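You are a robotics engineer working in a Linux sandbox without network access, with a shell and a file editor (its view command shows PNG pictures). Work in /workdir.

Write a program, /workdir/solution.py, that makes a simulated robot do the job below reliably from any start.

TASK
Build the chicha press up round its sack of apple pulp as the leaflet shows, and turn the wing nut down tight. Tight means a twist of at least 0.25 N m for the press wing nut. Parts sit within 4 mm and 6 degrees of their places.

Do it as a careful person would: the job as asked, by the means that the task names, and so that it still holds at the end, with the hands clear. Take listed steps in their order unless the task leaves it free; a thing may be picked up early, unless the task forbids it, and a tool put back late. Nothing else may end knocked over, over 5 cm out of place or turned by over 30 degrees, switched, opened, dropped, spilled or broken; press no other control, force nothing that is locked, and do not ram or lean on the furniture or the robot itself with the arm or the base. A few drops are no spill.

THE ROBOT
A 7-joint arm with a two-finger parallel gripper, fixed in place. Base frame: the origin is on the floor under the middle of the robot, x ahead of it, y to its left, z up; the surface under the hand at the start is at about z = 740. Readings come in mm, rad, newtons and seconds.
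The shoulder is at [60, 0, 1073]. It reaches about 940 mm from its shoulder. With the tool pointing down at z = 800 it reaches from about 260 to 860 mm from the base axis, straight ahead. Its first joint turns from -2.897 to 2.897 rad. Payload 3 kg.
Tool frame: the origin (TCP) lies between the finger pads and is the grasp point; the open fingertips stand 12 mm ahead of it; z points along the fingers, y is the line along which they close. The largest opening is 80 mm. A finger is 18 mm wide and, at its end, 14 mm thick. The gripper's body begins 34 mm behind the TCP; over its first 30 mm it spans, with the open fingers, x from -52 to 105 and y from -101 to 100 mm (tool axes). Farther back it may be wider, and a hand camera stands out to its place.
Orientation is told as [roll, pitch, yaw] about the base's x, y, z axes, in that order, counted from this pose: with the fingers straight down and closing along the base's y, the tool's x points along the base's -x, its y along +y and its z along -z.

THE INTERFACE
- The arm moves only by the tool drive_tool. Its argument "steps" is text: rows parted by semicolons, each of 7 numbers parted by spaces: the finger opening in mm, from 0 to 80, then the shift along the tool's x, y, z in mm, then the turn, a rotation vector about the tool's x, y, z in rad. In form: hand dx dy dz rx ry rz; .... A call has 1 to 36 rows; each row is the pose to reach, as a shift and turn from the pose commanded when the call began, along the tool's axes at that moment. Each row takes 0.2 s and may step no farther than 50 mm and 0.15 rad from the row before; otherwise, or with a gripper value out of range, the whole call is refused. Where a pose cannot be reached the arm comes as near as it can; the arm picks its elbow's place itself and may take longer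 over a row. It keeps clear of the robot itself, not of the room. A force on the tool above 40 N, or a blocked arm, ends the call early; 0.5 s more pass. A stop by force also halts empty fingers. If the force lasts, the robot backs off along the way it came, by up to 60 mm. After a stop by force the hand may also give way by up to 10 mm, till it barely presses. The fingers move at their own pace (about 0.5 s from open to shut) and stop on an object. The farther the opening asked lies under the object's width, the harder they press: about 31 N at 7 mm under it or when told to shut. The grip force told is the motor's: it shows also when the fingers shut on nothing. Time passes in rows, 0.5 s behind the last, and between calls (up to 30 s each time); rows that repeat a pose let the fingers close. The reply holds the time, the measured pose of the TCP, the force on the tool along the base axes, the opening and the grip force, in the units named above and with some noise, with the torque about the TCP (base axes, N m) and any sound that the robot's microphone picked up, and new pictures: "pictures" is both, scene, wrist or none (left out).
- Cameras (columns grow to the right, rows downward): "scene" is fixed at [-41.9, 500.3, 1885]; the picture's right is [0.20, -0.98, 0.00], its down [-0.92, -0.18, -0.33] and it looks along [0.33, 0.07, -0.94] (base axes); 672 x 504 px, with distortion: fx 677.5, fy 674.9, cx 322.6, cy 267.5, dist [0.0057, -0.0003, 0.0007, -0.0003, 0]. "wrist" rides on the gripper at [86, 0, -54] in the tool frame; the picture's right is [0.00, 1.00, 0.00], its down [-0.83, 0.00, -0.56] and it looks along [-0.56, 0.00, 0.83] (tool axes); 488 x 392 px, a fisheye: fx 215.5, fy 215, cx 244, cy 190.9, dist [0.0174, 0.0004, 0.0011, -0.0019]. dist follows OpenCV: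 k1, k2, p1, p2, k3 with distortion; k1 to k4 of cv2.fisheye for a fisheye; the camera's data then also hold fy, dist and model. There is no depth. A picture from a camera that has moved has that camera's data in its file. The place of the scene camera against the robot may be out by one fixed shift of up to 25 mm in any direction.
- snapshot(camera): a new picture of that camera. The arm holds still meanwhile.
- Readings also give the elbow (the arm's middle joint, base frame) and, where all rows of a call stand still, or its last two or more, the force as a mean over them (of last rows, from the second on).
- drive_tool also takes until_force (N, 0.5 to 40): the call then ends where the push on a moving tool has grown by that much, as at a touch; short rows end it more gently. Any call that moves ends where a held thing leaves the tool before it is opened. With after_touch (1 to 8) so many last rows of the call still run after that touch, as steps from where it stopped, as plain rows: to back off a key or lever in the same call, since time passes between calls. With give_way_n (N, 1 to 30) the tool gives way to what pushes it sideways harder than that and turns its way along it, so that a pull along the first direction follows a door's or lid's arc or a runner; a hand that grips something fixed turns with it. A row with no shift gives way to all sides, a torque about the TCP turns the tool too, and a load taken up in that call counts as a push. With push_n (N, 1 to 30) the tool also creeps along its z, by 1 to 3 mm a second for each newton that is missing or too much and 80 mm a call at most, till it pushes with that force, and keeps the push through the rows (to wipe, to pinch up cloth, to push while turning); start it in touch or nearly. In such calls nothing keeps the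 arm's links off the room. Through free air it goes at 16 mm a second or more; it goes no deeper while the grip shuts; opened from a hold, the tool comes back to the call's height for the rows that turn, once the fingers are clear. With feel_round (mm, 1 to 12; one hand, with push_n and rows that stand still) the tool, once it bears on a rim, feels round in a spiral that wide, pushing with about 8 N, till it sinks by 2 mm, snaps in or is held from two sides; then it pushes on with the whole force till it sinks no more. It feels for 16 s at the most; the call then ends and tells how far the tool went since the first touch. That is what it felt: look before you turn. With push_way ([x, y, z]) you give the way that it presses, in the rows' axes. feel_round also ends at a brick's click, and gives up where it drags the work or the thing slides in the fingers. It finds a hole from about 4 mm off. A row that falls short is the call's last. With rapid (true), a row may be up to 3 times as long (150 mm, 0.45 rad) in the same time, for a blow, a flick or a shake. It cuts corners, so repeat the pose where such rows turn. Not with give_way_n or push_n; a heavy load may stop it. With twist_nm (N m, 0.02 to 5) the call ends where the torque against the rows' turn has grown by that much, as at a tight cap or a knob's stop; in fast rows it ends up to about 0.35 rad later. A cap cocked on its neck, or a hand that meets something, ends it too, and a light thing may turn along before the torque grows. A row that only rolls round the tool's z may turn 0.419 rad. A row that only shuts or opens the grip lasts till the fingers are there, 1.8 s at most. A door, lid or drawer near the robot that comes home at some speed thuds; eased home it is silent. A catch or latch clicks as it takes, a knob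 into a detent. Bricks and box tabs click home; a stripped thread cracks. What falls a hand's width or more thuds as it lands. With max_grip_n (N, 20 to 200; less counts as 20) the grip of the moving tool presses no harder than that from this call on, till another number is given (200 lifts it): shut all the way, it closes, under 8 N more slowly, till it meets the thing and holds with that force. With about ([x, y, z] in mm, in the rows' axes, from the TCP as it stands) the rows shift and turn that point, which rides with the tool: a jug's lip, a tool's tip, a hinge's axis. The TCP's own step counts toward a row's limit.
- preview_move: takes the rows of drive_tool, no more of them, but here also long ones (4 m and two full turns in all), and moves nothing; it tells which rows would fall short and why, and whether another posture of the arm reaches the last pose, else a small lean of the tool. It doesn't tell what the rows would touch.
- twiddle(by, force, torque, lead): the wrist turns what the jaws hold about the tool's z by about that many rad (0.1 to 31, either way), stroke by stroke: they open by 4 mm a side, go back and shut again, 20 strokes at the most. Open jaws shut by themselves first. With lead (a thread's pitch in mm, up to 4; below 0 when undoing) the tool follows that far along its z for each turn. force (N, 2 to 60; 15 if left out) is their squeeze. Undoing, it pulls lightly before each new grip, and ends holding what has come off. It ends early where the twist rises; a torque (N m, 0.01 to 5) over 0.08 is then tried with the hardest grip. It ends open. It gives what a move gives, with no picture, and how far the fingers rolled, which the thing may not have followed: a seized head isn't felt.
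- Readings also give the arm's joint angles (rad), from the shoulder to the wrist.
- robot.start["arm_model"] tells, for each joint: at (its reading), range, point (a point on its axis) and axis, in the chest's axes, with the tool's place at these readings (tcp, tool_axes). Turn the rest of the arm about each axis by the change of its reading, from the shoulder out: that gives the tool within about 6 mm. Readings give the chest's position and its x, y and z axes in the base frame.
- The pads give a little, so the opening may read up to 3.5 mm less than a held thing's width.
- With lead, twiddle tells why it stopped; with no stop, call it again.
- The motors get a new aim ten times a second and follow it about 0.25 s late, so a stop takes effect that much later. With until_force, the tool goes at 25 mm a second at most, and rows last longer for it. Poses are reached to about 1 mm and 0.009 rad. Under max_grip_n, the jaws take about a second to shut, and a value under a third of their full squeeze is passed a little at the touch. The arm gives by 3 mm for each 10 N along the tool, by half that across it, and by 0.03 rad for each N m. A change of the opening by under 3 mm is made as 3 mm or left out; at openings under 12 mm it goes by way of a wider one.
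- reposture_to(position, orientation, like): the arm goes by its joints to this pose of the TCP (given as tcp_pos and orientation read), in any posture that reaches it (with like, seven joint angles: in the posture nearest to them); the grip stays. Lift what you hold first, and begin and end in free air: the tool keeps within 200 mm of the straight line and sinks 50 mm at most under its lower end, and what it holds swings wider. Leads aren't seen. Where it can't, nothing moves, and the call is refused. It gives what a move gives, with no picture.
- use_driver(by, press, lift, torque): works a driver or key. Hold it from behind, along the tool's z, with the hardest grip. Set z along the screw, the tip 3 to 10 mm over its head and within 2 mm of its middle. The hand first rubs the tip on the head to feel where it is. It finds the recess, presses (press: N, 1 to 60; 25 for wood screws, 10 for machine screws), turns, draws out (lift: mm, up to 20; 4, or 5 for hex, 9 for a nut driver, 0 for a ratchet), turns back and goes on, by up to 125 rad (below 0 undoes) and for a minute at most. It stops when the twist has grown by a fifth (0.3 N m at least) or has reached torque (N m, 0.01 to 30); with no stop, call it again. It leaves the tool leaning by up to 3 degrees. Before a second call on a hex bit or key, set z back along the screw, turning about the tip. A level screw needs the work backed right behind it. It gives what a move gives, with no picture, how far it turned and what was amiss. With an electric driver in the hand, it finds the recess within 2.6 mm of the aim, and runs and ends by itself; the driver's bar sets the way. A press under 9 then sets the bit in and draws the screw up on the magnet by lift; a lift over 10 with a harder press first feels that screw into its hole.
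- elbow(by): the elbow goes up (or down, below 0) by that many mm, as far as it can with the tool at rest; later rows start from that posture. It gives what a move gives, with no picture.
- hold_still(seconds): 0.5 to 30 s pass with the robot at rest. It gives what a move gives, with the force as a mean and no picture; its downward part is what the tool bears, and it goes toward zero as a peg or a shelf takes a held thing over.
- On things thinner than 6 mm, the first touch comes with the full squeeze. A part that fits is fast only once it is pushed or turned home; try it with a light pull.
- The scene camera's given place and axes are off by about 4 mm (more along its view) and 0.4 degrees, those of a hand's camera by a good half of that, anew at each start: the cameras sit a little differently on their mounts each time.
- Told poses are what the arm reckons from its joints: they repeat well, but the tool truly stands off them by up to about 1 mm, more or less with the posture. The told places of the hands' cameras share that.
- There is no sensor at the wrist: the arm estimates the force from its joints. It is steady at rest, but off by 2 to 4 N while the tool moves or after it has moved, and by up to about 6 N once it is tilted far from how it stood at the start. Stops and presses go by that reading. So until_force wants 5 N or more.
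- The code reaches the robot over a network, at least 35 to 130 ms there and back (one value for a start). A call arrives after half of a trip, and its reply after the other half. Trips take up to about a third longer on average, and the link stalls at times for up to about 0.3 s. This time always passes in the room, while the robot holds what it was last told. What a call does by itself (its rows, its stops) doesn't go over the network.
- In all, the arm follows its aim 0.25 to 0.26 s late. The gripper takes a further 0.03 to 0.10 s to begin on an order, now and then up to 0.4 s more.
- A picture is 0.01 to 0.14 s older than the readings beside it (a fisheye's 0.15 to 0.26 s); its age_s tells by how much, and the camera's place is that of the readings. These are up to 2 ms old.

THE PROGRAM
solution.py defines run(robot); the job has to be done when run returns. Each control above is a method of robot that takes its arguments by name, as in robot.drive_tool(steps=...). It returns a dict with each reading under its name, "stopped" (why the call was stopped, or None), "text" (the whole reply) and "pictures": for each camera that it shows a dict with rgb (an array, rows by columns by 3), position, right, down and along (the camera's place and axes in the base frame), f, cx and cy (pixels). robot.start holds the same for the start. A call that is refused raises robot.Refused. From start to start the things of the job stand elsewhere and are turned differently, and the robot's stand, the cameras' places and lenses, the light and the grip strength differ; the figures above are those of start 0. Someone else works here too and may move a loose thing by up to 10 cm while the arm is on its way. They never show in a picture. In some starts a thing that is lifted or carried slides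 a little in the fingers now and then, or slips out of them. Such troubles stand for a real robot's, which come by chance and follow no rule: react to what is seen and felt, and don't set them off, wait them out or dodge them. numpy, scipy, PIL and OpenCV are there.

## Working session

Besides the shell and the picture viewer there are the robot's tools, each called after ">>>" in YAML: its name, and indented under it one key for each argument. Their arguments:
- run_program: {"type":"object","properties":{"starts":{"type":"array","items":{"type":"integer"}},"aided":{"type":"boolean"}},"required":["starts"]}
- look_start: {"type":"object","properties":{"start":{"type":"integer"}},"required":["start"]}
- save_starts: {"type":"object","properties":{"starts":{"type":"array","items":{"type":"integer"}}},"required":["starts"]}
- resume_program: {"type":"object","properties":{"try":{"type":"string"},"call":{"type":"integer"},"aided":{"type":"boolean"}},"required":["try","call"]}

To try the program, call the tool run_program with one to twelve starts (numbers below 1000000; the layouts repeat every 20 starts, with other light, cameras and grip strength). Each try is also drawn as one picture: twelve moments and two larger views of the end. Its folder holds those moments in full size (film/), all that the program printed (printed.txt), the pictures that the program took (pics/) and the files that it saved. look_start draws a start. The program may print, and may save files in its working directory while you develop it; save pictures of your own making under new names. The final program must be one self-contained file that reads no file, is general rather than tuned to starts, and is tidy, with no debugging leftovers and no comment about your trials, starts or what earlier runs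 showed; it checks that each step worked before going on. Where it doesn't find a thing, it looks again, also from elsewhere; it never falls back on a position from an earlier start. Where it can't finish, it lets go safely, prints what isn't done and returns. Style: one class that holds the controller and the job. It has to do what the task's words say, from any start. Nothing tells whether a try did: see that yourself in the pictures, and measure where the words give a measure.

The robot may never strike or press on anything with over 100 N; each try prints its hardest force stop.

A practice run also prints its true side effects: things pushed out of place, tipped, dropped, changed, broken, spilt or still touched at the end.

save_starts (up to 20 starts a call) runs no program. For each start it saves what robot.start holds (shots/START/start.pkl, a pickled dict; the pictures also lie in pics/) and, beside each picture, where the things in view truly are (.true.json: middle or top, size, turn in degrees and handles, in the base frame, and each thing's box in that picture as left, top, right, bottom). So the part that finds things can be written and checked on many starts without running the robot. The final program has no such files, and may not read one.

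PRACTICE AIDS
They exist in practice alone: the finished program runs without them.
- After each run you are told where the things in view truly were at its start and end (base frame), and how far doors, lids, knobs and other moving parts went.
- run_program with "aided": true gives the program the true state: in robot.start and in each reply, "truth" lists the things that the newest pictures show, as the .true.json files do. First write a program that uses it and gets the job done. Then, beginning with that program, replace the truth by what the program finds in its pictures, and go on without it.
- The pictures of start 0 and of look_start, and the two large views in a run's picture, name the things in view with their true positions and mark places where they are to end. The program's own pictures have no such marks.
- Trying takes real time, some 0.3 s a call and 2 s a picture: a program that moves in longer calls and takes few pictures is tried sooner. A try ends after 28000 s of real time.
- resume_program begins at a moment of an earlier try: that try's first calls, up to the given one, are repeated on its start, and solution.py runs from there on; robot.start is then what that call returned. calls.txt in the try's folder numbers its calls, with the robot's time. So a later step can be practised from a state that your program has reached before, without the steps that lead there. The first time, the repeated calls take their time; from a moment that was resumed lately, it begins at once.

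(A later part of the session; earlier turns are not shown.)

```bash
cd /workdir && wc -l src/*.py && cat src/00_head.py
```

```text
   337 src/00_head.py
   206 src/10_arm.py
   289 src/20_vision.py
   243 src/30_search.py
   261 src/40_plan.py
   146 src/45_survey.py
   448 src/50_job.py
  1930 total
"""Builds the chicha press: staves, hoop, half plates, blocks, washer and wing nut.

Parts are found by fitting their shapes to the edges in the hand camera's pictures.
Every grasp and path is checked against those shapes before the arm takes it.
Units are mm, rad and N; a pose is a pair (rotation matrix, position).
"""
import contextlib
import dataclasses
import functools
import itertools
from types import SimpleNamespace as Record

import cv2
import numpy as np
from scipy.spatial import cKDTree
from scipy.spatial.transform import Rotation

X, Y, Z = np.eye(3)
DOWN = np.diag([-1.0, 1.0, -1.0])       # the tool's axes at orientation zero
TABLE = 740.0
TIP = 12.3                              # fingertips ahead of the TCP
UPPER_ARM, FOREARM, WRIST_OFFSET, HAND_LENGTH = 326.6, 392.8, 88.0, 207.0
UPPER_ARM_KINK, FOREARM_KINK = 0.255, 0.212
NEUTRAL, WOOD, BROWN, RED = range(4)    # colour classes

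# The ends of the edges that the hand camera sees on a finger, in the tool's axes from the pad's face.
FINGER_EDGES = [((6.7, 9.5, 9.3), (6.8, 0, 9)), ((6.8, 10.1, 8.3), (7.4, 10, -4.8)), ((6, 9.1, -6.4), (-7, 8.2, -7.3)),
                ((-8, 6.9, -7.7), (-8.2, 0, -7.5)), ((7.2, 15, 7.9), (7.2, 15.2, -5)),
                ((7.4, 16.3, -7), (8.6, 26.1, -23.4)), ((-8.4, 8, -9.3), (-9.9, 13.7, -18.1))]

# The press, from the table up; its x axis points along the spout.
POCKET_RADIUS, POCKET_FLOOR, POCKET_MOUTH = 63.5, 50.0, 71.0
SACK_TOP, SPINDLE_TOP = 126.0, 230.0
STAVE_LENGTH = 115.0
HOOP_SEAT, NOTCH_FLOOR, WASHER_TOP, THREAD_START = 149.0, 149.0, 206.0, 219.5
TWIST = 0.8                             # N m on the nut: what is asked, and a margin for the reading's error

STOCK = dict(leaflet=1, rack=2, stave=10, block=2, plate=2, nut=1, hoop=1, washer=1)
FAR = 5000
LOOKOUT = 310.0                         # a height above the table that clears all things
WORK_AREA = (250, 600)                  # how far the table reaches in front of the press, and beside it
AWKWARD = 14                            # the cost from which a part is better set down and taken anew
# How far a pose may be off: shifts along x, y, z, then turns about them.
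FLAT = np.array([10, 10, 0, 0, 0, 0.2])
FREE = np.array([4, 4, 4, 0.08, 0.08, 0.08])
MOUNT = np.array([2, 2, 4, 0.004, 0.004, 0.004])
IN_HAND = np.array([1.5, 0.3, 1.5, 0.02, 0.04, 0.02])


class Trouble(Exception):
    """A step did not go as it should."""


class Failure(Exception):
    """The job can't be finished."""


@dataclasses.dataclass(eq=False)
class Place:
    """Somewhere to put a part."""
    kind: str
    poses: list                         # any of these will do
    way: list                           # the way in, as (offset outward, rise)
    leeway: float                       # the height from which the part finds its seat alone
    outward: tuple = (1.0, 0.0, 0.0)
    drops: tuple = (0,)                 # heights at which the fingers may let go
    spreads: tuple = (5,)               # how far they may open there
    limit: float = AWKWARD              # the highest cost of a plan that leads here
    tilted: bool = False
    tries: int = 0


def turn(vector):
    return Rotation.from_rotvec(vector).as_matrix()


def turn_vector(matrix):
    return Rotation.from_matrix(matrix).as_rotvec()


def unit(v):
    return v / (np.linalg.norm(v, axis=-1, keepdims=True) + 1e-9)


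def heading(v):
    return np.arctan2(v[1], v[0])


def wrap(angle, low=-np.pi):
    return (angle - low) % (2 * np.pi) + low


def compose(a, b):
    return a[0] @ b[0], a[0] @ b[1] + a[1]


def inverse(a):
    return a[0].T, -a[0].T @ a[1]


def shifted(pose, by):
    return pose[0], pose[1] + by


def solve(rows, offsets, weights, reach, prior, moved):
    """The step that best meets weighted equations, outliers aside, and draws back what has been moved before."""
    step = np.zeros(len(prior))
    for _ in range(4):
        weighted = rows.T * (weights / (1 + ((offsets - rows @ step) * 3 / reach) ** 2))
        step = np.linalg.solve(weighted @ rows + np.diag(prior), weighted @ offsets - prior * moved)
    return step


def camera_pose(picture):
    left, _, right = np.linalg.svd(np.array([picture['right'], picture['down'], picture['along']], float).T)
    return left @ right, np.array(picture['position'], float)


def solid(low, high, radius=np.inf, bore=0.0, axes=np.eye(3), at=(0, 0, 0)):
    """A box, cut down to a cylinder or tube about its own z axis where radii are given."""
    return Record(low=np.array(low, float), high=np.array(high, float), radius=radius, bore=bore,
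                  axes=axes, at=np.array(at, float))


def tube(radius, bottom, top, bore=0.0, **placing):
    return solid((-radius - 1, -radius - 1, bottom), (radius + 1, radius + 1, top), radius, bore, **placing)


def gap_to(s, points):
    """Distance of points from a solid, negative inside it."""
    p = (points - s.at) @ s.axes
    d = np.maximum(s.low - p, p - s.high)
    if np.isfinite(s.radius):
        r = np.hypot(p[..., 0], p[..., 1])
        ring = np.maximum(r - s.radius, s.bore - r if s.bore else -np.inf)
        d = np.stack([np.maximum(ring, d[..., :2].max(-1)), d[..., 2]], -1)
    return np.linalg.norm(np.maximum(d, 0), axis=-1) + np.minimum(d.max(-1), 0)


def ray_to(s, origin, rays):
    """How far rays go till they meet a solid; infinite where they miss it."""
    o, d = (origin - s.at) @ s.axes, rays @ s.axes + 1e-9
    a, b = (s.low - o) / d, (s.high - o) / d
    enter, leave = np.minimum(a, b).max(-1), np.maximum(a, b).min(-1)
    if np.isfinite(s.radius):
        flat = (d[..., :2] ** 2).sum(-1)
        nearest = -(d[..., :2] @ o[:2]) / flat
        miss = o[:2] @ o[:2] - nearest ** 2 * flat
        half = np.sqrt(np.maximum(s.radius ** 2 - miss, 0) / flat)
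        enter, leave = np.maximum(enter, nearest - half), np.minimum(leave, nearest + half)
        half = np.sqrt(np.maximum(s.bore ** 2 - miss, 0) / flat)
        enter = np.where(abs(enter - nearest) < half, nearest + half, enter)
    return np.where((enter < leave) & (enter > 0), enter, np.inf)


def between(a, b, step):
    """The middles of equal pieces of a line, each about a step long."""
    a, b = np.asarray(a, float), np.asarray(b, float)
    n = max(1, int(round(np.linalg.norm(b - a) / step)))
    return a + np.multiply.outer((np.arange(n) + 0.5) / n, b - a)


def line(a, b, face, other, step, smooth=0.0):
    """Edge samples, each as point, tangent, the normals of both faces, and a flag for rounds."""
    tangent = unit(np.subtract(b, a, dtype=float))
    return [np.r_[p, tangent, face, other, smooth] for p in between(a, b, step)]


def turned_rows(rows, axes):
    """Samples whose leading columns are vectors, with those vectors turned."""
    width = rows.shape[1] // 3 * 3
    return np.hstack([(rows[:, :width].reshape(-1, 3) @ axes.T).reshape(-1, width), rows[:, width:]])


def outline(s, step):
    """Edge samples and surface samples (point, normal) of one solid, in its part's frame."""
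    edges, skin, ends = [], [], ((s.low, -1), (s.high, 1))
    for i, j, k in ((0, 1, 2), (1, 2, 0), (2, 0, 1)):
        u, v, w = np.eye(3)[[i, j, k]]
        for (first, a), (second, b) in itertools.product(ends, ends):
            corner = first[j] * v + second[k] * w
            edges += line(corner + s.low[i] * u, corner + s.high[i] * u, a * v, b * w, step)
        for (end, a), p, q in itertools.product(ends, between(s.low[j] * v, s.high[j] * v, 7),
                                                between(s.low[k] * w, s.high[k] * w, 7)):
            skin.append(np.r_[end[i] * u + p + q, a * u])
    for radius, side in ((s.radius, 1), (s.bore, -1)):
        if not 0 < radius < np.inf:
            continue
        count = max(12, int(2 * np.pi * radius / step))
        left, right = turn(np.pi / count * Z), turn(-np.pi / count * Z)
        for out in turn(np.outer(np.arange(count) * 2 * np.pi / count, Z)) @ X:
            for end, a in ends:
                edges.append(np.r_[radius * out + end[2] * Z, np.cross(Z, out), side * out, a * Z, 0])
            foot, top = radius * out + s.low[2] * Z, radius * out + s.high[2] * Z
            skin += [np.r_[p, side * out] for p in between(foot, top, 7)]
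            if side > 0 and s.high[2] - s.low[2] > radius:
                edges += line(foot, top, left @ out, right @ out, step, 1.0)
    edges, skin = turned_rows(np.array(edges), s.axes), turned_rows(np.array(skin), s.axes)
    edges[:, :3] += s.at
    skin[:, :3] += s.at
    return edges[abs(gap_to(s, edges[:, :3])) < 0.05], skin[abs(gap_to(s, skin[:, :3])) < 0.05]


def shape(solids, colour, step, period=np.pi, rests=(np.eye(3),), lines=(), unseen=(), mirror=None):
    """A kind of thing: its solids, its visible edges and surface, and the ways it lies on a table.

    Turned over about the height of its mirror, a thing looks much the same.
    """
    def outside(points):
        return np.min([gap_to(s, points) for s in solids], 0) > 0.1
    edges, skin = (np.vstack(rows) for rows in zip(*(outline(s, step) for s in solids)))
    points, tangents = edges[:, :3], edges[:, 3:6]
    first, second = edges[:, 6:9], edges[:, 9:12]
    edges = edges[outside(points + 0.5 * first - 0.2 * second) & outside(points + 0.5 * second - 0.2 * first)
                  | (edges[:, 12] > 0) & outside(points + 0.3 * (first + second))]
    skin = skin[outside(skin[:, :3] + 0.5 * skin[:, 3:])]
    cloud = np.vstack([edges[edges[:, 12] == 0, :3], skin[:, :3]] + [outline(s, 8)[1][:, :3] for s in unseen])
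    edges = np.vstack([edges, *lines])
    shuffle = np.random.default_rng(0).permutation
    extent = np.ptp(cloud, axis=0)
    return Record(solids=list(solids), bulk=[*solids, *unseen], edges=shuffle(edges), skin=shuffle(skin), cloud=cloud,
                  middle=cloud.min(0) + extent / 2, span=extent.max() / 2, long_axis=extent.argmax(), mirror=mirror,
                  colour=colour, period=period or 1e-3, rests=rests, size=np.linalg.norm(cloud, axis=1).max())


def press_shape():
    rim = POCKET_MOUTH
    pocket = (line((76.4, -22, rim), (76.4, 22, rim), X, Z, 9) + line((71.2, -16, rim), (71.2, 16, rim), -X, Z, 8)
              + line((76.4, -22, POCKET_FLOOR), (76.4, 22, POCKET_FLOOR), X, X, 11)
              + line((60, 17.8, rim), (70, 17.8, rim), -Y, Z, 5) + line((60, -17.8, rim), (70, -17.8, rim), Y, Z, 5))
    lines = [turned_rows(np.array(pocket), turn(k * np.pi / 5 * Z)) for k in range(10)]
    feet = [solid((90, -15, 0), (124, 15, 6), axes=turn(a * Z)) for a in np.radians([60, 180, 300])]
    solids = [tube(105.5, 44.5, 66, bore=101.4), tube(101.5, 44.5, POCKET_FLOOR), tube(51.2, 70, SACK_TOP + 0.7),
              tube(7.6, SACK_TOP, SPINDLE_TOP), solid((104, -12, 44), (135, 12, 52)), *feet]
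    unseen = [tube(54.5, 70, SACK_TOP - 6), tube(78, POCKET_FLOOR, rim - 1, bore=73), tube(98, 0, 44)]
    return shape(solids, RED, 9, 2 * np.pi, lines=lines, unseen=unseen)


def shapes():
    """All kinds of things. An origin lies in the part's foot, or in its middle where it has no top side."""
    along_x, on_x, on_y = turn(np.pi / 2 * Y), turn(np.pi / 2 * X), turn(np.pi / 2 * Y)
    wings = dict(axes=along_x, at=(0, 0, 17))
    plate = [solid((-56, 0.5, 0), (-8.8, 56, 12), 55.5), solid((8.8, 0.5, 0), (56, 56, 12), 55.5),
             solid((-8.8, 9, 0), (8.8, 56, 12), 55.5), solid((-40, 22, 12), (40, 36.4, 23)),
             solid((-9, 22, 23), (9, 36.4, 31)), solid((-40, 22, 23), (-33, 36.4, 31)), solid((33, 22, 23), (40, 36.4, 31))]
    rack = [solid((-130, -29, 0), (130, 29, 8))] + [
        solid((max(x - 20.5, -130), -29, 8), (min(x + 20.5, 130), 29, 24)) for x in range(-135, 136, 54)]
    return dict(
        press=press_shape(),
        leaflet=shape([solid((-1, -210, 0), (0, 210, 297), axes=turn(-np.pi / 6 * Y), at=(0, 0, 6))], None, 14, 2 * np.pi,
                      unseen=[solid((-150, -210, 0), (-5, 210, 4))]),
        rack=shape(rack, WOOD, 14),
        stave=shape([solid((-16, -5.5, -57.5), (16, 5.5, 57.5))], WOOD, 6, rests=(np.eye(3), on_x, on_y)),
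        block=shape([solid((-11, -42, -22.5), (11, 42, 22.5))], BROWN, 6, rests=(np.eye(3), on_y, on_x)),
        plate=shape(plate, WOOD, 5, 2 * np.pi, mirror=6),
        hoop=shape([tube(77.5, 16, 19, bore=59.5), tube(77.5, 0, 16, bore=73)], NEUTRAL, 7, None, mirror=9.5),
        washer=shape([tube(28, -6, 6, bore=9.5)], NEUTRAL, 4, None),
        nut=shape([tube(18, 0, 28, bore=8.3), tube(6.5, -48, -17, **wings), tube(6.5, 17, 48, **wings),
                   tube(8.5, -61, -48, **wings), tube(8.5, 48, 61, **wings)], RED, 4, mirror=15))


def pinches(centre, closing, up, width, half, leans, anchors, backs, flips=(1,), cost=0.0):
    """Grasps across two parallel faces, as tool poses in the part's frame, with the cost of a small hold."""
    across, found = np.cross(closing, up), []
    pad = np.array(list(itertools.product(np.linspace(-8, 8, 17), (0,), np.linspace(-5, 11, 17))))
    for lean, (sideways, high), back, flip in itertools.product(np.radians(leans), anchors, backs, flips):
        along = -np.cos(lean) * up - np.sin(lean) * across
        axes = np.array([np.cross(flip * closing, along), flip * closing, along]).T
        point = sideways * across + high * up - back * along
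        touched = pad @ axes.T + point
        area = ((abs(touched @ across) <= half[0]) & (abs(touched @ up) <= half[1])).sum()
        if area >= 48:
            found.append(Record(pose=(axes, point + centre), width=width, cost=cost + max(0, (150 - area) / 45) ** 2))
    return found


def both_ways(*degrees):
    return (0, *degrees, *(-d for d in degrees))


def grasps():
    """For each kind of part, its grasps and the turns that leave it looking the same.

    Awkward grasps serve only to free a part or to turn it over.
    """
    box = np.array([np.eye(3), *turn(np.pi * np.eye(3))])
    round_ = turn(np.outer(np.arange(24) * np.pi / 12, Z))
    wide, slight, steep = both_ways(15, 30, 45, 60, 75, 90), both_ways(10, 20, 30, 45), both_ways(20, 35, 48, 60)
    centred, awkward = [(0, 0)], functools.partial(pinches, flips=(1, -1), cost=AWKWARD)
    along_stave = [(0, 51.5), (0, 38), (0, 20)]
    stave = (pinches(0, X, Z, 32, (5.5, 57.5), (*wide, 8, -8, 22, -22), along_stave, (0, 7, 9.5, 12, 14.5, 16))
             + pinches(0, Y, Z, 11, (16, 57.5), wide, along_stave, (0, 8, 16), cost=2))
    block = (pinches(0, X, Z, 22, (42, 22.5), wide, [(y, 14) for y in both_ways(15, 30, 36)], (0, 5, 11))
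             + pinches(0, Z, X, 45, (42, 11), wide, [(y, 0) for y in both_ways(20, 34)], (5, 12)))
    plate = (pinches(29 * Y + 27 * Z, X, Z, 18, (7, 4), (*slight, 4, -4), centred, (8.3, 8.9, 10, 11.2, 12.2), (1, -1))
             + pinches(29.2 * Y + 18 * Z, Y, Z, 14, (40, 5), slight, [(x, 0) for x in both_ways(25)], (8, 11), (1, -1))
             + awkward(46 * Y + 6 * Z, Z, Y, 12, (20, 9), steep, centred, (5, 11)))
    for side in (1, -1):
        plate += awkward((32 * side, 11, 6), Z, -Y, 12, (22, 10.5), wide, [(-9 * side, 0), (14 * side, 0)], (4, 12))
        for up in (Z, -Z):
            plate += awkward((18 * side, 27.7, 6), Y, up, 54, (9, 6), steep, centred, (2, 9))
    hoop = (pinches(68.5 * X + 9.5 * Z, X, Z, 18, (9, 9.5), both_ways(15, 30, 40, 45, 50, 55), centred, (4, 6, 8, 10), (1, -1))
            + awkward(75 * X + 8 * Z, X, -Z, 5, (9, 8), steep, centred, (6, 10))
            + awkward(70 * X + 9.5 * Z, Z, X, 19, (12, 7.5), steep, centred, (0, 7)))
    washer = (pinches(0, X, Z, 56, (9, 6), both_ways(10, 20), centred, (8.2, 9.5, 11))
              + pinches(0, X, Z, 56, (9, 6), both_ways(30, 45, 55)[1:], [(0, 2), (0, 3.5), (0, 5)], (9,), cost=2)
              + pinches(0, X, Z, 56, (9, 6), (70, 90), centred, (4, 10), cost=AWKWARD)
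              + pinches(19 * X, Z, X, 12, (12, 9), (0,), centred, (0, 8), cost=AWKWARD))
    nut = pinches(14 * Z, Y, Z, 36, (9, 14), (0,), centred, (2, 7))
    for skew, up in itertools.product(turn(np.outer(np.radians(both_ways(20, 35)), Z)), (Z, -Z)):
        nut += pinches(14 * Z, skew @ Y, up, 36, (9, 14), slight, centred, (6, 14), cost=AWKWARD)
    for roll in turn(np.outer(np.arange(12) * np.pi / 6, X)):
        nut += awkward(36 * X + 17 * Z, roll @ Y, roll @ Z, 13, (11, 6), steep, centred, (5,))
    return dict(stave=(stave, box), block=(block, box), plate=(plate, box[:1]), hoop=(hoop, round_),
                washer=(washer, np.concatenate([round_, round_ @ box[1]])), nut=(nut, box[::3]))


def corners(solids):
    return np.array([corner for s in solids for corner in itertools.product(*zip(s.low, s.high))])


@functools.lru_cache
def hand_solids(opening):
    """The gripper with its camera and flange, in the tool's frame; the fingers come first."""
    solids = []
    for top, end, width, thickness in ((-4, TIP, 9, 14.5), (-18, -4, 10, 21), (-34, -18, 10.5, 27)):
        solids += [solid((-width, opening / 2, top), (width, opening / 2 + thickness, end)),
                   solid((-width, -opening / 2 - thickness, top), (width, -opening / 2, end))]
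    return solids + [solid((-18, -101, -72), (18, 101, -34)), solid((-24, -104, -105), (24, 104, -72)),
                     solid((-52, -16, -100), (-18, 16, -45)), solid((18, -5, -125), (45, 5, -85)),
                     solid((45, -5, -110), (70, 5, -72)), solid((68, -12, -92), (112, 12, -49)),
                     tube(47, -265, -100), solid((0, -90, -160), (60, 0, -103))]


class PressBuilder:
    """The arm's controller, its eyes, and the job."""
```

```bash
cd /workdir && cat src/10_arm.py
```

```text
    def __init__(self, robot):
        self.robot = robot
        self.shapes, self.grasps = shapes(), grasps()
        self.things, self.seen_on_table, self.places, self.mishaps = [], [], [], []
        self.held = self.press = None
        self.mount, self.white = np.zeros(6), np.zeros(2)
        self.random = np.random.default_rng(0)
        self.note(robot.start)
        self.asked = min(self.opening, 80.0)
        self.lens = compose(inverse(self.tool), camera_pose(robot.start['pictures']['wrist']))
        self.shoulder = np.add(robot.start['chest position'], robot.start['arm_model']['point'][0])
        self.roll_range = robot.start['arm_model']['range'][6]

    # ------------------------------------------------------------------ moving

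    def note(self, reply):
        """Takes in a reply's readings and tells whether the call was stopped."""
        self.set_tool((Rotation.from_euler('xyz', reply['orientation']).as_matrix() @ DOWN, np.array(reply['tcp_pos'], float)))
        self.opening, self.joints, self.reply = reply['grip_width'], np.array(reply['joint angles']), reply
        return bool(reply['stopped'])

    def set_tool(self, pose):
        self.tool = pose
        if self.held:
            self.held.part.pose = compose(pose, self.held.pose)

    def send(self, rows, **limits):
        steps = ';'.join(' '.join(f'{v:.4f}' for v in (self.asked, *row)) for row in rows)
        return self.note(self.robot.drive_tool(steps=steps, **limits))

    def drive(self, poses, pace=45.0, **limits):
        """Takes the tool through poses at a pace in mm per row; tells whether it was stopped."""
        path, last = [], self.tool
        for pose in poses:
            shift, spin = pose[1] - last[1], turn_vector(pose[0] @ last[0].T)
            count = max(1, int(np.ceil(max(np.linalg.norm(shift) / pace, np.linalg.norm(spin) / 0.125))))
            path += [(turn(spin * k / count) @ last[0], last[1] + shift * k / count) for k in range(1, count + 1)]
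            last = pose
        while path:
            local = [compose(inverse(self.tool), pose) for pose in path[:36]]
            rows = list(itertools.takewhile(lambda row: np.linalg.norm(row[3:]) < 1.8,
                                            (np.r_[shift, turn_vector(axes)] for axes, shift in local)))
            if np.linalg.norm(rows[0][:3]) > 50 or np.linalg.norm(rows[0][3:]) > 0.15:
                raise Trouble('the arm does not follow its path')
            if self.send(rows, **limits):
                return True
            path = path[len(rows):]
        return False

    def settle(self, pose, tolerance=0.6):
        """Corrects the tool's pose till the foot of the held part, or the TCP, is where it should be."""
        point = np.zeros(3)
        if self.held:
            cloud = self.held.part.shape.cloud @ self.held.pose[0].T + self.held.pose[1]
            heights = cloud @ pose[0][2]
            point = cloud[heights < heights.min() + 3].mean(0)
        for _ in range(2):
            error = (self.tool[0] - pose[0]) @ point + self.tool[1] - pose[1]
            if np.linalg.norm(error * (1, 1, 0.5)) < tolerance:
                break
            self.drive([pose, pose], 10)

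    def set_opening(self, width):
        self.asked = float(np.clip(width, 0, 80))
        self.send([np.zeros(6)] * 2)

    def look(self):
        """A new view from the hand camera."""
        picture = self.robot.snapshot(camera='wrist')['pictures']['wrist']
        self.set_tool(compose(camera_pose(picture), inverse(self.lens)))
        return self.make_view(picture, self.tool)

    def posture(self, axes, points):
        """How the arm stands, with its elbow well up, for one tool pose or many, and how much that strains it."""
        def dot(a, b):
            return (a * b).sum(-1)

        def mix(a, b, angle):
            return np.cos(angle)[..., None] * a + np.sin(angle)[..., None] * b

        along = axes[..., None, :, 2]
        foot = points[..., None, :] - HAND_LENGTH * along - self.shoulder
        level = unit(np.cross(Z, foot))
        ahead = unit(np.cross(along, level))
        link = mix(ahead, np.cross(along, ahead), np.linspace(-1.5, 1.5, 21))
        side, wrist = np.cross(link, along), foot - WRIST_OFFSET * link
        reach, straight, level = np.linalg.norm(wrist, axis=-1), unit(wrist), unit(np.cross(Z, wrist))
        up = np.cross(straight, level)
        dip = np.arccos(np.clip((reach ** 2 + FOREARM ** 2 - UPPER_ARM ** 2) / (2 * reach * FOREARM), -1, 1))
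        sine = dot(straight, side) / np.tan(dip + FOREARM_KINK) / np.hypot(dot(up, side), dot(level, side))
        swivel = np.arcsin(np.clip(sine, -1, 1)) - np.arctan2(dot(up, side), dot(level, side))
        up = mix(up, level, swivel)
        fore, hinge = mix(straight, -up, dip + FOREARM_KINK), np.cross(up, straight)
        bend = np.arctan2(dot(fore, link), dot(fore, along))
        twist = np.arctan2(dot(np.cross(hinge, side), fore), dot(hinge, side))
        middle = np.mean(self.roll_range)
        roll = wrap(np.arctan2(dot(axes[..., None, :, 0], side), -dot(axes[..., None, :, 0], link)), middle - np.pi)
        excess = np.maximum([(reach - 685) / 10, (240 - reach) / 10, (-0.3 - bend) / 0.1, (abs(twist) - 1.0) / 0.3,
                             (abs(swivel) - 0.15) / 0.3, (abs(sine) > 1) * 9.0], 0)
        strain = np.where(excess.max(0) > 2.2, np.inf, (excess ** 2).sum(0))
        elbow = wrist - FOREARM * mix(straight, -up, dip)
        lift = np.arctan2(dot(elbow, np.cross(level, Z)), elbow[..., 2]) - UPPER_ARM_KINK
        joints = [np.arctan2(wrist[..., 1], wrist[..., 0]), lift, 0 * lift, np.arccos(fore[..., 2]) - lift, twist, bend, roll]
        strain_at_roll = np.maximum((abs(roll - middle) - np.ptp(self.roll_range) / 2 + 0.3) / 0.25, 0) ** 2
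        table = np.concatenate([np.stack([strain + strain_at_roll, reach, *joints], -1), wrist + self.shoulder, side, fore], -1)
        best = ((excess[2:] ** 2).sum(0) + swivel ** 2 + 0.05 * twist ** 2).argmin(-1)
        table = np.take_along_axis(table, best[..., None, None], -2)[..., 0, :]
        wrist, side, fore = np.split(table[..., 9:], 3, -1)
        balls = np.stack([wrist, wrist + 75 * side, wrist + 65 * side - 90 * fore, wrist - 130 * fore, wrist - 230 * fore], -2)
        return Record(strain=table[..., 0], reach=table[..., 1], joints=table[..., 2:9], balls=balls)

    def to_polar(self, pose, roll=None):
        """A tool pose as azimuth, radius and height round the shoulder, lean (two numbers) and spin."""
        offset = pose[1] - self.shoulder
        axes = turn(-heading(offset) * Z) @ pose[0]
        lean = unit(np.cross(-Z, axes[:, 2])) * np.arccos(np.clip(-axes[2, 2], -1, 1))
        roll = self.posture(*pose).joints[6] if roll is None else roll
        spin = wrap(heading(-turn(-lean) @ axes[:, 0]), -roll - np.pi)
        return np.array([heading(offset), np.hypot(*offset[:2]), pose[1][2], lean[0], lean[1], spin])

    def from_polar(self, polar):
        azimuth, radius, height, forward, sideways, spin = polar
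        facing = turn(azimuth * Z)
        return (facing @ turn([forward, sideways, 0]) @ turn(spin * Z) @ DOWN,
                self.shoulder * [1, 1, 0] + facing @ (radius, 0, height))

    def cloud(self, without=()):
        """Points on all the things that stand about."""
        skipped = [*without, self.held and self.held.part]
        return np.vstack([np.full((1, 3), 1e4)] + [t.shape.cloud @ t.pose[0].T + t.pose[1] for t in self.things
                                                   if not any(t is other for other in skipped)])

    def room(self, pose, opening, cloud):
        """The gaps that the fingers, and the rest of the hand and arm, keep from a cloud and from the table."""
        local = (cloud - pose[1]) @ pose[0]
        balls = self.posture(*pose).balls
        tall = cloud[cloud[:, 2] > balls[:, 2].min() - 90]
        arm = np.linalg.norm(tall[:, None] - balls, axis=2).min(initial=balls[:, 2].min() - TABLE) - 68
        solids, gaps = hand_solids(round(opening)), []
        for group in (solids[:6], solids[6:]):
            low, high = np.min([s.low for s in group], 0), np.max([s.high for s in group], 0)
            near = local[((local > low - 25) & (local < high + 25)).all(1)]
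            lowest = min(np.minimum(pose[0][2] * s.low, pose[0][2] * s.high).sum() for s in group)
            gaps.append(min([gap_to(s, near).min(initial=25) for s in group] + [pose[1][2] + lowest - TABLE + 2.5]))
        return gaps[0], min(gaps[1], arm)

    def free_gap(self, pose, cloud):
        """The gap that the hand and what it holds keep from everything else."""
        gap = min(self.room(pose, self.opening, cloud))
        if self.held:
            form, (axes, origin) = self.held.part.shape, compose(pose, self.held.pose)
            gap = min(gap, (form.cloud @ axes[2]).min() + origin[2] - TABLE, self.clearance(form, (axes, origin), cloud))
        return gap

    @staticmethod
    def clearance(form, pose, cloud):
        """The gap between a cloud and a shape in some pose, negative where they overlap."""
        near = (cloud[np.linalg.norm(cloud - pose[1], axis=1) < form.size + 25] - pose[1]) @ pose[0]
        return min(gap_to(s, near).min(initial=25) for s in form.bulk)

    def within_reach(self, polar, least=222, most=708):
        """A polar pose as a plain one, moved in or out till the wrist is so far from the shoulder."""
        for _ in range(3):
            reach = self.posture(*self.from_polar(polar)).reach
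            if least <= reach <= most:
                break
            polar = polar + np.eye(6)[1] * (np.clip(reach, least, most) - reach)
        return self.from_polar(polar)

    @staticmethod
    def sweep(first, last):
        """Polar poses in even steps from one to another."""
        change = last - first
        length = np.linalg.norm(change[:3] * [max(first[1], last[1]), 1, 1])
        count = np.ceil(max(length / 40, (abs(change[0] + change[5]) + np.linalg.norm(change[3:5])) / 0.115, 1))
        return np.linspace(first, last, int(count) + 1)

    def route(self, goal):
        """A path to a pose that goes up, across and down with room to spare. A held part is turned first and kept low."""
        first, last = self.to_polar(self.tool, self.joints[6]), self.to_polar(goal)
        cloud, ends = self.cloud(), np.array([first, last])
        ends[:, 2] = ends[:, 2].min() if self.held else ends[:, 2].max()
        across = self.sweep(*ends)
        if self.held:
            early = 1 - len(self.sweep(*(ends * [1, 1, 1, 1, 1, 0]))) / len(across)
            turned = np.r_[ends[0, :5], ends[0, 5] + max(early, 0) * (ends[1, 5] - ends[0, 5])]
            across = np.vstack([self.sweep(ends[0], turned)[:-1], self.sweep(turned, ends[1])])
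        spare = 20 if len(across) > 3 else min(20, self.free_gap(self.tool, cloud) - 1, self.free_gap(goal, cloud) - 1)
        for polar in across[1:-1]:
            while polar[2] < TABLE + 450 and self.free_gap(self.within_reach(polar), cloud) <= spare:
                polar[2] += 25
        across[[0, -1], 2] = first[2], last[2]
        steps = np.arange(len(across))
        slope = 45 * bool(self.held) * np.maximum(abs(steps - steps[:, None]) - 1, 0)
        across[:, 2] = (across[:, 2] - slope).max(1)
        path = [*self.sweep(first, across[0])[1:], *across[1:], *self.sweep(across[-1], last)[:-1]]
        return [self.within_reach(polar) for polar in path] + [goal, goal]

    def travel(self, goal, opening=None):
        """Goes through free air to a pose."""
        self.asked = self.asked if opening is None else opening
        stopped = self.drive(self.route(goal))
        if stopped or np.linalg.norm(self.tool[1] - goal[1]) > 8 or np.linalg.norm(turn_vector(self.tool[0] @ goal[0].T)) > 0.08:
            raise Trouble(f'the arm did not get to its goal ({self.reply["stopped"]})')
```

```bash
cd /workdir && cat src/20_vision.py
```

```text
    # ------------------------------------------------------------------ pictures

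    def make_view(self, picture, tool=None):
        """A picture made ready for fitting: colour classes and the directions of its edges."""
        rgb = np.asarray(picture['rgb'], np.uint8)
        view = Record(told=camera_pose(picture), rgb=rgb, tool=tool,
                      focal=np.array([picture['f'], picture.get('fy', picture['f'])]), opening=self.opening,
                      centre=np.array([picture['cx'], picture['cy']]), dist=np.array(picture.get('dist', [0] * 5)),
                      fisheye=picture.get('model') == 'fisheye')
        soft = np.log(cv2.GaussianBlur(rgb.astype(np.float32), (0, 0), 0.7) + 12)
        dx, dy = (cv2.Sobel(soft, cv2.CV_32F, *d, scale=0.125) for d in ((1, 0), (0, 1)))
        tensor = cv2.GaussianBlur(np.dstack([(dx * dx - dy * dy).sum(2), 2 * (dx * dy).sum(2),
                                             (dx * dx + dy * dy).sum(2)]), (0, 0), 0.8)
        view.depth = np.broadcast_to(np.uint16(FAR), rgb.shape[:2])
        view.flow = (127 * tensor[..., :2] / (tensor[..., 2:] + 0.035 ** 2)).astype(np.int8)
        self.update_view(view)
        return view

    def aim(self, views):
        """Corrects the told poses of the hand camera by its calibration."""
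        for view in views:
            view.axes, view.position = view.told[0].T, view.told[1]
            if view.tool is not None:
                view.position = view.position + self.mount[:3] @ view.axes
                view.axes = turn(self.mount[3:]).T @ view.axes

    def update_view(self, view):
        """Applies the camera's calibration and white balance, and masks the hand."""
        self.aim([view])
        tint = self.tints(view) - self.white
        chroma = tint.sum(2)
        hue = tint[..., 1] / np.maximum(chroma, 1e-3)
        view.colours = (np.select([hue > 0.5, hue > 0.2], [WOOD, BROWN], RED) * (chroma > 0.27)).astype(np.uint8)
        view.blind = np.zeros(chroma.shape, np.uint8)
        if view.tool is not None:
            rows, columns = np.indices(chroma.shape)
            view.blind[np.hypot(columns - view.centre[0], rows - view.centre[1]) > 236] = 1
            for s in hand_solids(view.opening)[:6]:
                corners = np.array(list(itertools.product(*zip(s.low - 0.5, s.high + 0.5))))
                pixels = self.project(view, corners @ view.tool[0].T + view.tool[1])
                cv2.fillConvexPoly(view.blind, cv2.convexHull(np.rint(pixels).astype(np.int32)), 1)
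            body = np.c_[np.full(15, 19.0), np.linspace(-101, 101, 15), np.full(15, -32.0)]
            rim = np.vstack([self.project(view, body @ view.tool[0].T + view.tool[1]), [[600, 500], [-100, 500]]])
            cv2.fillPoly(view.blind, [np.rint(rim).astype(np.int32)], 1)
        view.blind[:2] = view.blind[-2:] = view.blind[:, :2] = view.blind[:, -2:] = 1

    @staticmethod
    def tints(view):
        """Log ratios of red to green and of green to blue."""
        return -np.diff(np.log(cv2.GaussianBlur(view.rgb.astype(np.float32), (0, 0), 0.8) + 4), axis=2)

    @staticmethod
    def project(view, points):
        q = (points - view.position) @ view.axes.T
        k = view.dist
        if view.fisheye:
            r = np.hypot(q[..., 0], q[..., 1]) + 1e-9
            angle = np.arctan2(r, q[..., 2])
            square = np.minimum(angle * angle, 2.5)
            scale = angle * (1 + square * (k[0] + square * (k[1] + square * (k[2] + square * k[3])))) / r
        else:
            scale = 1 / np.maximum(q[..., 2], 1.0)
            scale = scale * (1 + k[0] * (q[..., 0] ** 2 + q[..., 1] ** 2) * scale ** 2)
        return q[..., :2] * scale[..., None] * view.focal + view.centre

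    @staticmethod
    def pixel_index(view, pixels):
        height, width = view.blind.shape
        return (np.clip(pixels[..., 1] + 0.5, 0, height - 1).astype(int),
                np.clip(pixels[..., 0] + 0.5, 0, width - 1).astype(int))

    @staticmethod
    def depths(view, rays, things):
        """How far rays from the camera go till they meet one of these things."""
        depths = np.full(rays.shape[:-1], np.inf)
        for thing in things:
            axes, origin = thing.pose
            offset = origin - view.position
            near = offset @ offset - (rays @ offset) ** 2 < thing.shape.size ** 2
            if near.any():
                local = rays[near] @ axes
                depths[near] = np.min([depths[near]] + [ray_to(s, -offset @ axes, local) for s in thing.shape.bulk], 0)
        return depths

    def hidden(self, view, points, things):
        rays = points - view.position
        return self.depths(view, unit(rays), things) < np.linalg.norm(rays, axis=-1) - 1.5

    @staticmethod
    def rays(view, pixels):
        """The directions in which the hand camera sees these pixels."""
        flat = (pixels - view.centre) / view.focal
        angle = np.linalg.norm(flat, axis=-1, keepdims=True)
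        angle = angle / (1 + view.dist[0] * angle ** 2)
        return np.concatenate([unit(flat) * np.sin(angle), np.cos(angle)], -1) @ view.axes

    def shade(self, views):
        """Gives each view a depth picture of the things that are known."""
        for view in views:
            height, width = view.blind.shape
            rays = self.rays(view, np.dstack(np.meshgrid(np.arange(0.5, width, 2), np.arange(0.5, height, 2))))
            depth = cv2.erode(np.minimum(self.depths(view, rays, self.things), FAR).astype(np.uint16), np.ones((2, 2)))
            view.depth = cv2.resize(depth, (width, height), interpolation=cv2.INTER_NEAREST)

    def nearest_views(self, views, point, count):
        """The views that show a point best."""
        shown = [v for v in views if not v.blind[self.pixel_index(v, self.project(v, point))]]
        return sorted(shown, key=lambda v: np.linalg.norm(v.position - point))[:count]

    def colour_share(self, views, points, colour, fresh=False):
        """For each point, the share of the views in which it has this colour; fresh leaves known things out."""
        votes, weights = np.zeros(points.shape[:-1]), np.zeros(points.shape[:-1])
        for view in views:
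            index = self.pixel_index(view, self.project(view, points))
            distance, depth = np.linalg.norm(points - view.position, axis=-1), view.depth[index]
            right = view.colours[index] == colour
            weight = (view.blind[index] == 0) * (distance < depth + 4) * np.clip(2.5 - distance / 260, 0.02, 1)
            if fresh:
                weight *= np.where(right & (depth < FAR), 0.1, 1)
            votes += weight * right
            weights += weight
        return votes / np.maximum(weights, 0.7 if len(views) > 1 else 0.01)

    # ------------------------------------------------------------------ fitting shapes

    def edge_samples(self, view, edges, axes, origins):
        """Where edges show for one pose or many: points, pixels, unit normals and weights."""
        eye = np.einsum('...ij,...i->...j', axes, view.position - origins)
        first, second = (eye @ n.T > (n * edges[:, :3]).sum(1) for n in (edges[:, 6:9], edges[:, 9:12]))
        weights = np.where(first ^ second, 1.0, 0.5 * (first & (edges[:, 12] == 0)))
        back = np.swapaxes(axes, -1, -2)
        points = edges[:, :3] @ back + origins[..., None, :]
        pixels = self.project(view, points)
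        along = self.project(view, points + edges[:, 3:6] @ back) - pixels
        length = np.hypot(along[..., 0], along[..., 1]) + 1e-9
        scale = view.focal[0] / np.linalg.norm(origins - view.position, axis=-1)[..., None]
        weights = weights * np.minimum(length / scale, 1) * (view.blind[self.pixel_index(view, pixels)] == 0)
        return points, pixels, along[..., ::-1] * [-1, 1] / length[..., None], weights

    def edge_match(self, view, pixels, normals):
        """1 where the picture has an edge across the normal, -1 where it has one along it."""
        flow = view.flow[self.pixel_index(view, pixels)]
        u, v = normals[..., 0], normals[..., 1]
        return (flow[..., 0] * (u * u - v * v) + flow[..., 1] * (2 * u * v)) / 127

    def rate_poses(self, kind, axes, origins, views, samples):
        """How well each of many poses matches the edges in the views."""
        edges = self.shapes[kind].edges
        edges = edges[edges[:, 12] == 0][:samples].astype(np.float32)
        reach = 480 + self.shapes[kind].size
        totals, weights = np.zeros(len(origins)), np.full(len(origins), 0.4 * len(edges))
        for view in views:
            nearness = np.clip((reach - np.linalg.norm(origins - view.position, axis=1)) / 120, 0, 1)
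            near = np.flatnonzero(nearness * (view.blind[self.pixel_index(view, self.project(view, origins))] == 0))
            for batch in np.array_split(near, 1 + len(near) * len(edges) // 30000):
                points, pixels, normals, shown = self.edge_samples(view, edges, axes[batch], origins[batch])
                shown *= np.linalg.norm(points - view.position, axis=-1) < view.depth[self.pixel_index(view, pixels)] + 8
                totals[batch] += nearness[batch] * (shown * self.edge_match(view, pixels, normals)).sum(1)
                weights[batch] += nearness[batch] * shown.sum(1)
        return totals / weights

    def visible_edges(self, view, thing):
        points, pixels, normals, weights = self.edge_samples(view, thing.shape.edges, *thing.pose)
        seen = weights > 0.15
        seen[seen] = ~self.hidden(view, points[seen], [thing] + [t for t in self.things if t is not thing])
        return points[seen], pixels[seen], normals[seen], weights[seen]

    def match(self, thing, views):
        """How well a thing's edges and colour show where it is thought to be, and how much of it is in view."""
        total = weight = coloured = faces = 0.0
        skin = thing.shape.skin[:150]
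        points, outward = skin[:, :3] @ thing.pose[0].T + thing.pose[1], skin[:, 3:] @ thing.pose[0].T
        for view in views:
            _, pixels, normals, weights = self.visible_edges(view, thing)
            total += weights @ self.edge_match(view, pixels, normals)
            weight += weights.sum()
            index = self.pixel_index(view, self.project(view, points))
            facing = np.maximum((unit(view.position - points) * outward).sum(1), 0) * (view.blind[index] == 0)
            facing *= ~self.hidden(view, points, [thing] + [t for t in self.things if t is not thing])
            coloured += facing @ (view.colours[index] == thing.shape.colour)
            faces += facing.sum()
        return Record(edges=total / (weight + 2), colour=coloured / (faces + 1e-6), amount=weight)

    @staticmethod
    def find_edges(view, pixels, normals, reach):
        """The offset, in pixels along each normal, of the likeliest edge, and that edge's strength."""
        steps = np.arange(-reach - 1.5, reach + 1.6, 0.5)
        spots = pixels[:, None] + steps[:, None] * normals[:, None]
        image, side = view.rgb.astype(np.float32), (normals[:, ::-1] * [-1, 1])[:, None]
        profile = sum(cv2.remap(image, (spots + k * side).astype(np.float32), None, cv2.INTER_CUBIC,
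                                borderMode=cv2.BORDER_REPLICATE) for k in (-1.2, 0, 1.2)) / 3
        slope = np.linalg.norm(profile[:, 2:] - profile[:, :-2], axis=2)
        before, here, after = slope[:, :-2], slope[:, 1:-1], slope[:, 2:]
        contrast = here / (profile[:, 2:-2].mean(2) + 25) * (here >= before) * (here > after)
        merit = np.sqrt(np.minimum(contrast, 0.5)) * np.exp(-(steps[2:-2] / reach) ** 2)
        best = np.arange(len(pixels)), merit.argmax(1)
        fine = 0.25 * (before - after)[best] / np.minimum((before - 2 * here + after)[best], -1e-6)
        return steps[2:-2][best[1]] + np.clip(fine, -0.3, 0.3), contrast[best]

    def finger_edges(self, view):
        edges = np.array([edge for a, b in FINGER_EDGES for edge in line(a, b, X, X, 2)])
        ends = np.array([edges[:, :3], edges[:, :3] + edges[:, 3:6]]) + view.opening / 2 * Y
        points, ahead = np.hstack([ends, ends * (1, -1, 1)]) @ view.tool[0].T + view.tool[1]
        pixels = self.project(view, points)
        return points, pixels, unit(self.project(view, ahead) - pixels)[:, ::-1] * [-1, 1], np.full(len(points), 0.5)

    def edge_equations(self, view, samples, reach, pivot):
        """Linear equations for a thing's shift and turn, and for those of the camera on its mount."""
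        points, pixels, normals, weights = samples
        if not len(points):
            return np.zeros((0, 12)), np.zeros(0), np.zeros(0)
        offsets, contrast = self.find_edges(view, pixels, normals, reach)
        slope = np.stack([((self.project(view, points + 0.1 * e) - pixels) * normals).sum(1) for e in (X, Y, Z)], 1) * 10
        rows = np.hstack([slope, np.cross(points - pivot, slope),
                          -slope @ view.axes.T, -np.cross(points - view.position, slope) @ view.axes.T])
        return rows, offsets, weights * np.clip(contrast / 0.08 - 0.4, 0, 1)

    def fit(self, thing, views, slack=FLAT, reaches=(4, 3, 2, 1.5, 1.5), frame=None):
        """Moves a thing onto its edges in the views; slack is how far it may be off, along and about a frame."""
        axes, pivot = frame or (np.eye(3), self.middle(thing))
        basis, moved = np.kron(np.eye(2), axes) * slack, np.zeros(6)
        for reach in reaches:
            equations = [self.edge_equations(view, self.visible_edges(view, thing), reach, pivot) for view in views]
            rows, offsets, weights = map(np.concatenate, zip(*equations))
            step = solve(rows[:, :6] @ basis, offsets, weights, reach, np.full(6, 0.5), moved)
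            moved += step
            shift, spin = np.split(basis @ step, 2)
            thing.pose = turn(spin) @ thing.pose[0], turn(spin) @ (thing.pose[1] - pivot) + pivot + shift

    def hunt(self, thing, views, slack, frame=None):
        """Fits a thing that may be far off, starting from many poses about its own, and gives its rating."""
        axes, pivot = frame or (np.eye(3), self.middle(thing))
        first, tries = thing.pose, []
        for k in range(30):
            shift, spin = np.split(np.kron(np.eye(2), axes) @ (self.random.normal(size=6) * slack * np.sqrt(k / 10)), 2)
            thing.pose = compose((turn(spin), pivot + shift), shifted(first, -pivot))
            self.fit(thing, views, slack, (12, 8, 5, 3, 2, 1.5) if k else (5, 3, 2, 1.5), frame)
            tries.append((self.rating(thing, views) + 0.05 * (k == 0), -k, thing.pose))
        thing.pose = max(tries)[2]
        return self.rating(thing, views)

    def fit_mount(self, views):
        """Fits the hand camera's place on its mount to the fingers and the press; tells how well both then match."""
        press, prior = self.press, np.r_[0.01, 0.01, 10, (0.5 / MOUNT) ** 2]
        for reach in (8, 6, 5, 4, 3, 3, 2, 2, 1.5):
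            self.aim(views)
            equations = []
            for view in views:
                rows, offsets, weights = self.edge_equations(view, self.finger_edges(view), reach, press.pose[1])
                equations += [(rows * (np.arange(12) > 5), offsets, weights),
                              self.edge_equations(view, self.visible_edges(view, press), reach, press.pose[1])]
            rows, offsets, weights = map(np.concatenate, zip(*equations))
            step = solve(np.delete(rows, [2, 3, 4], 1), offsets, weights, reach, prior, np.r_[0, 0, 0, self.mount])
            press.pose = turn(step[2] * Z) @ press.pose[0], press.pose[1] + (*step[:2], 0)
            self.mount = self.mount + step[3:]
        self.aim(views)
        fingers = np.mean([self.edge_match(view, *self.finger_edges(view)[1:3]) for view in views])
        return fingers + self.match(press, views).edges

    def calibrate(self, views):
        """Keeps the best of many fits of the mount."""
        near = [view for view in views if np.linalg.norm(view.position - self.press.pose[1]) < 450]
        first, tries = self.press.pose, []
        for k in range(12):
            self.mount, self.press.pose = self.random.normal(size=6) * MOUNT * min(k / 4, 1), first
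            tries.append((self.fit_mount(near), k, self.mount, self.press.pose))
        self.mount, self.press.pose = max(tries)[2:]
        for view in views:
            self.update_view(view)

    def thing(self, kind, pose):
        return Record(kind=kind, shape=self.shapes[kind], pose=pose, place=None, doubtful=True, score=1.0)

    def balance_white(self, views, centre):
        """Takes the table's colour as neutral."""
        points = self.grid(centre, 250, 10) + TABLE * Z
        tints = np.vstack([self.tints(v)[self.pixel_index(v, self.project(v, points))][
            v.blind[self.pixel_index(v, self.project(v, points))] == 0] for v in views])
        self.white = np.median(tints[tints.sum(1) < np.percentile(tints.sum(1), 20) + 0.12], 0)
        for view in views:
            self.update_view(view)

    @staticmethod
    def grid(centre, radius, step):
        """Points at height zero that cover a disc."""
        ticks = np.arange(-(radius // step), radius // step + 1) * step
        offsets = np.array([(x, y, 0.0) for x in ticks for y in ticks if x * x + y * y <= radius * radius])
        return offsets + np.array([centre[0], centre[1], 0.0])
```

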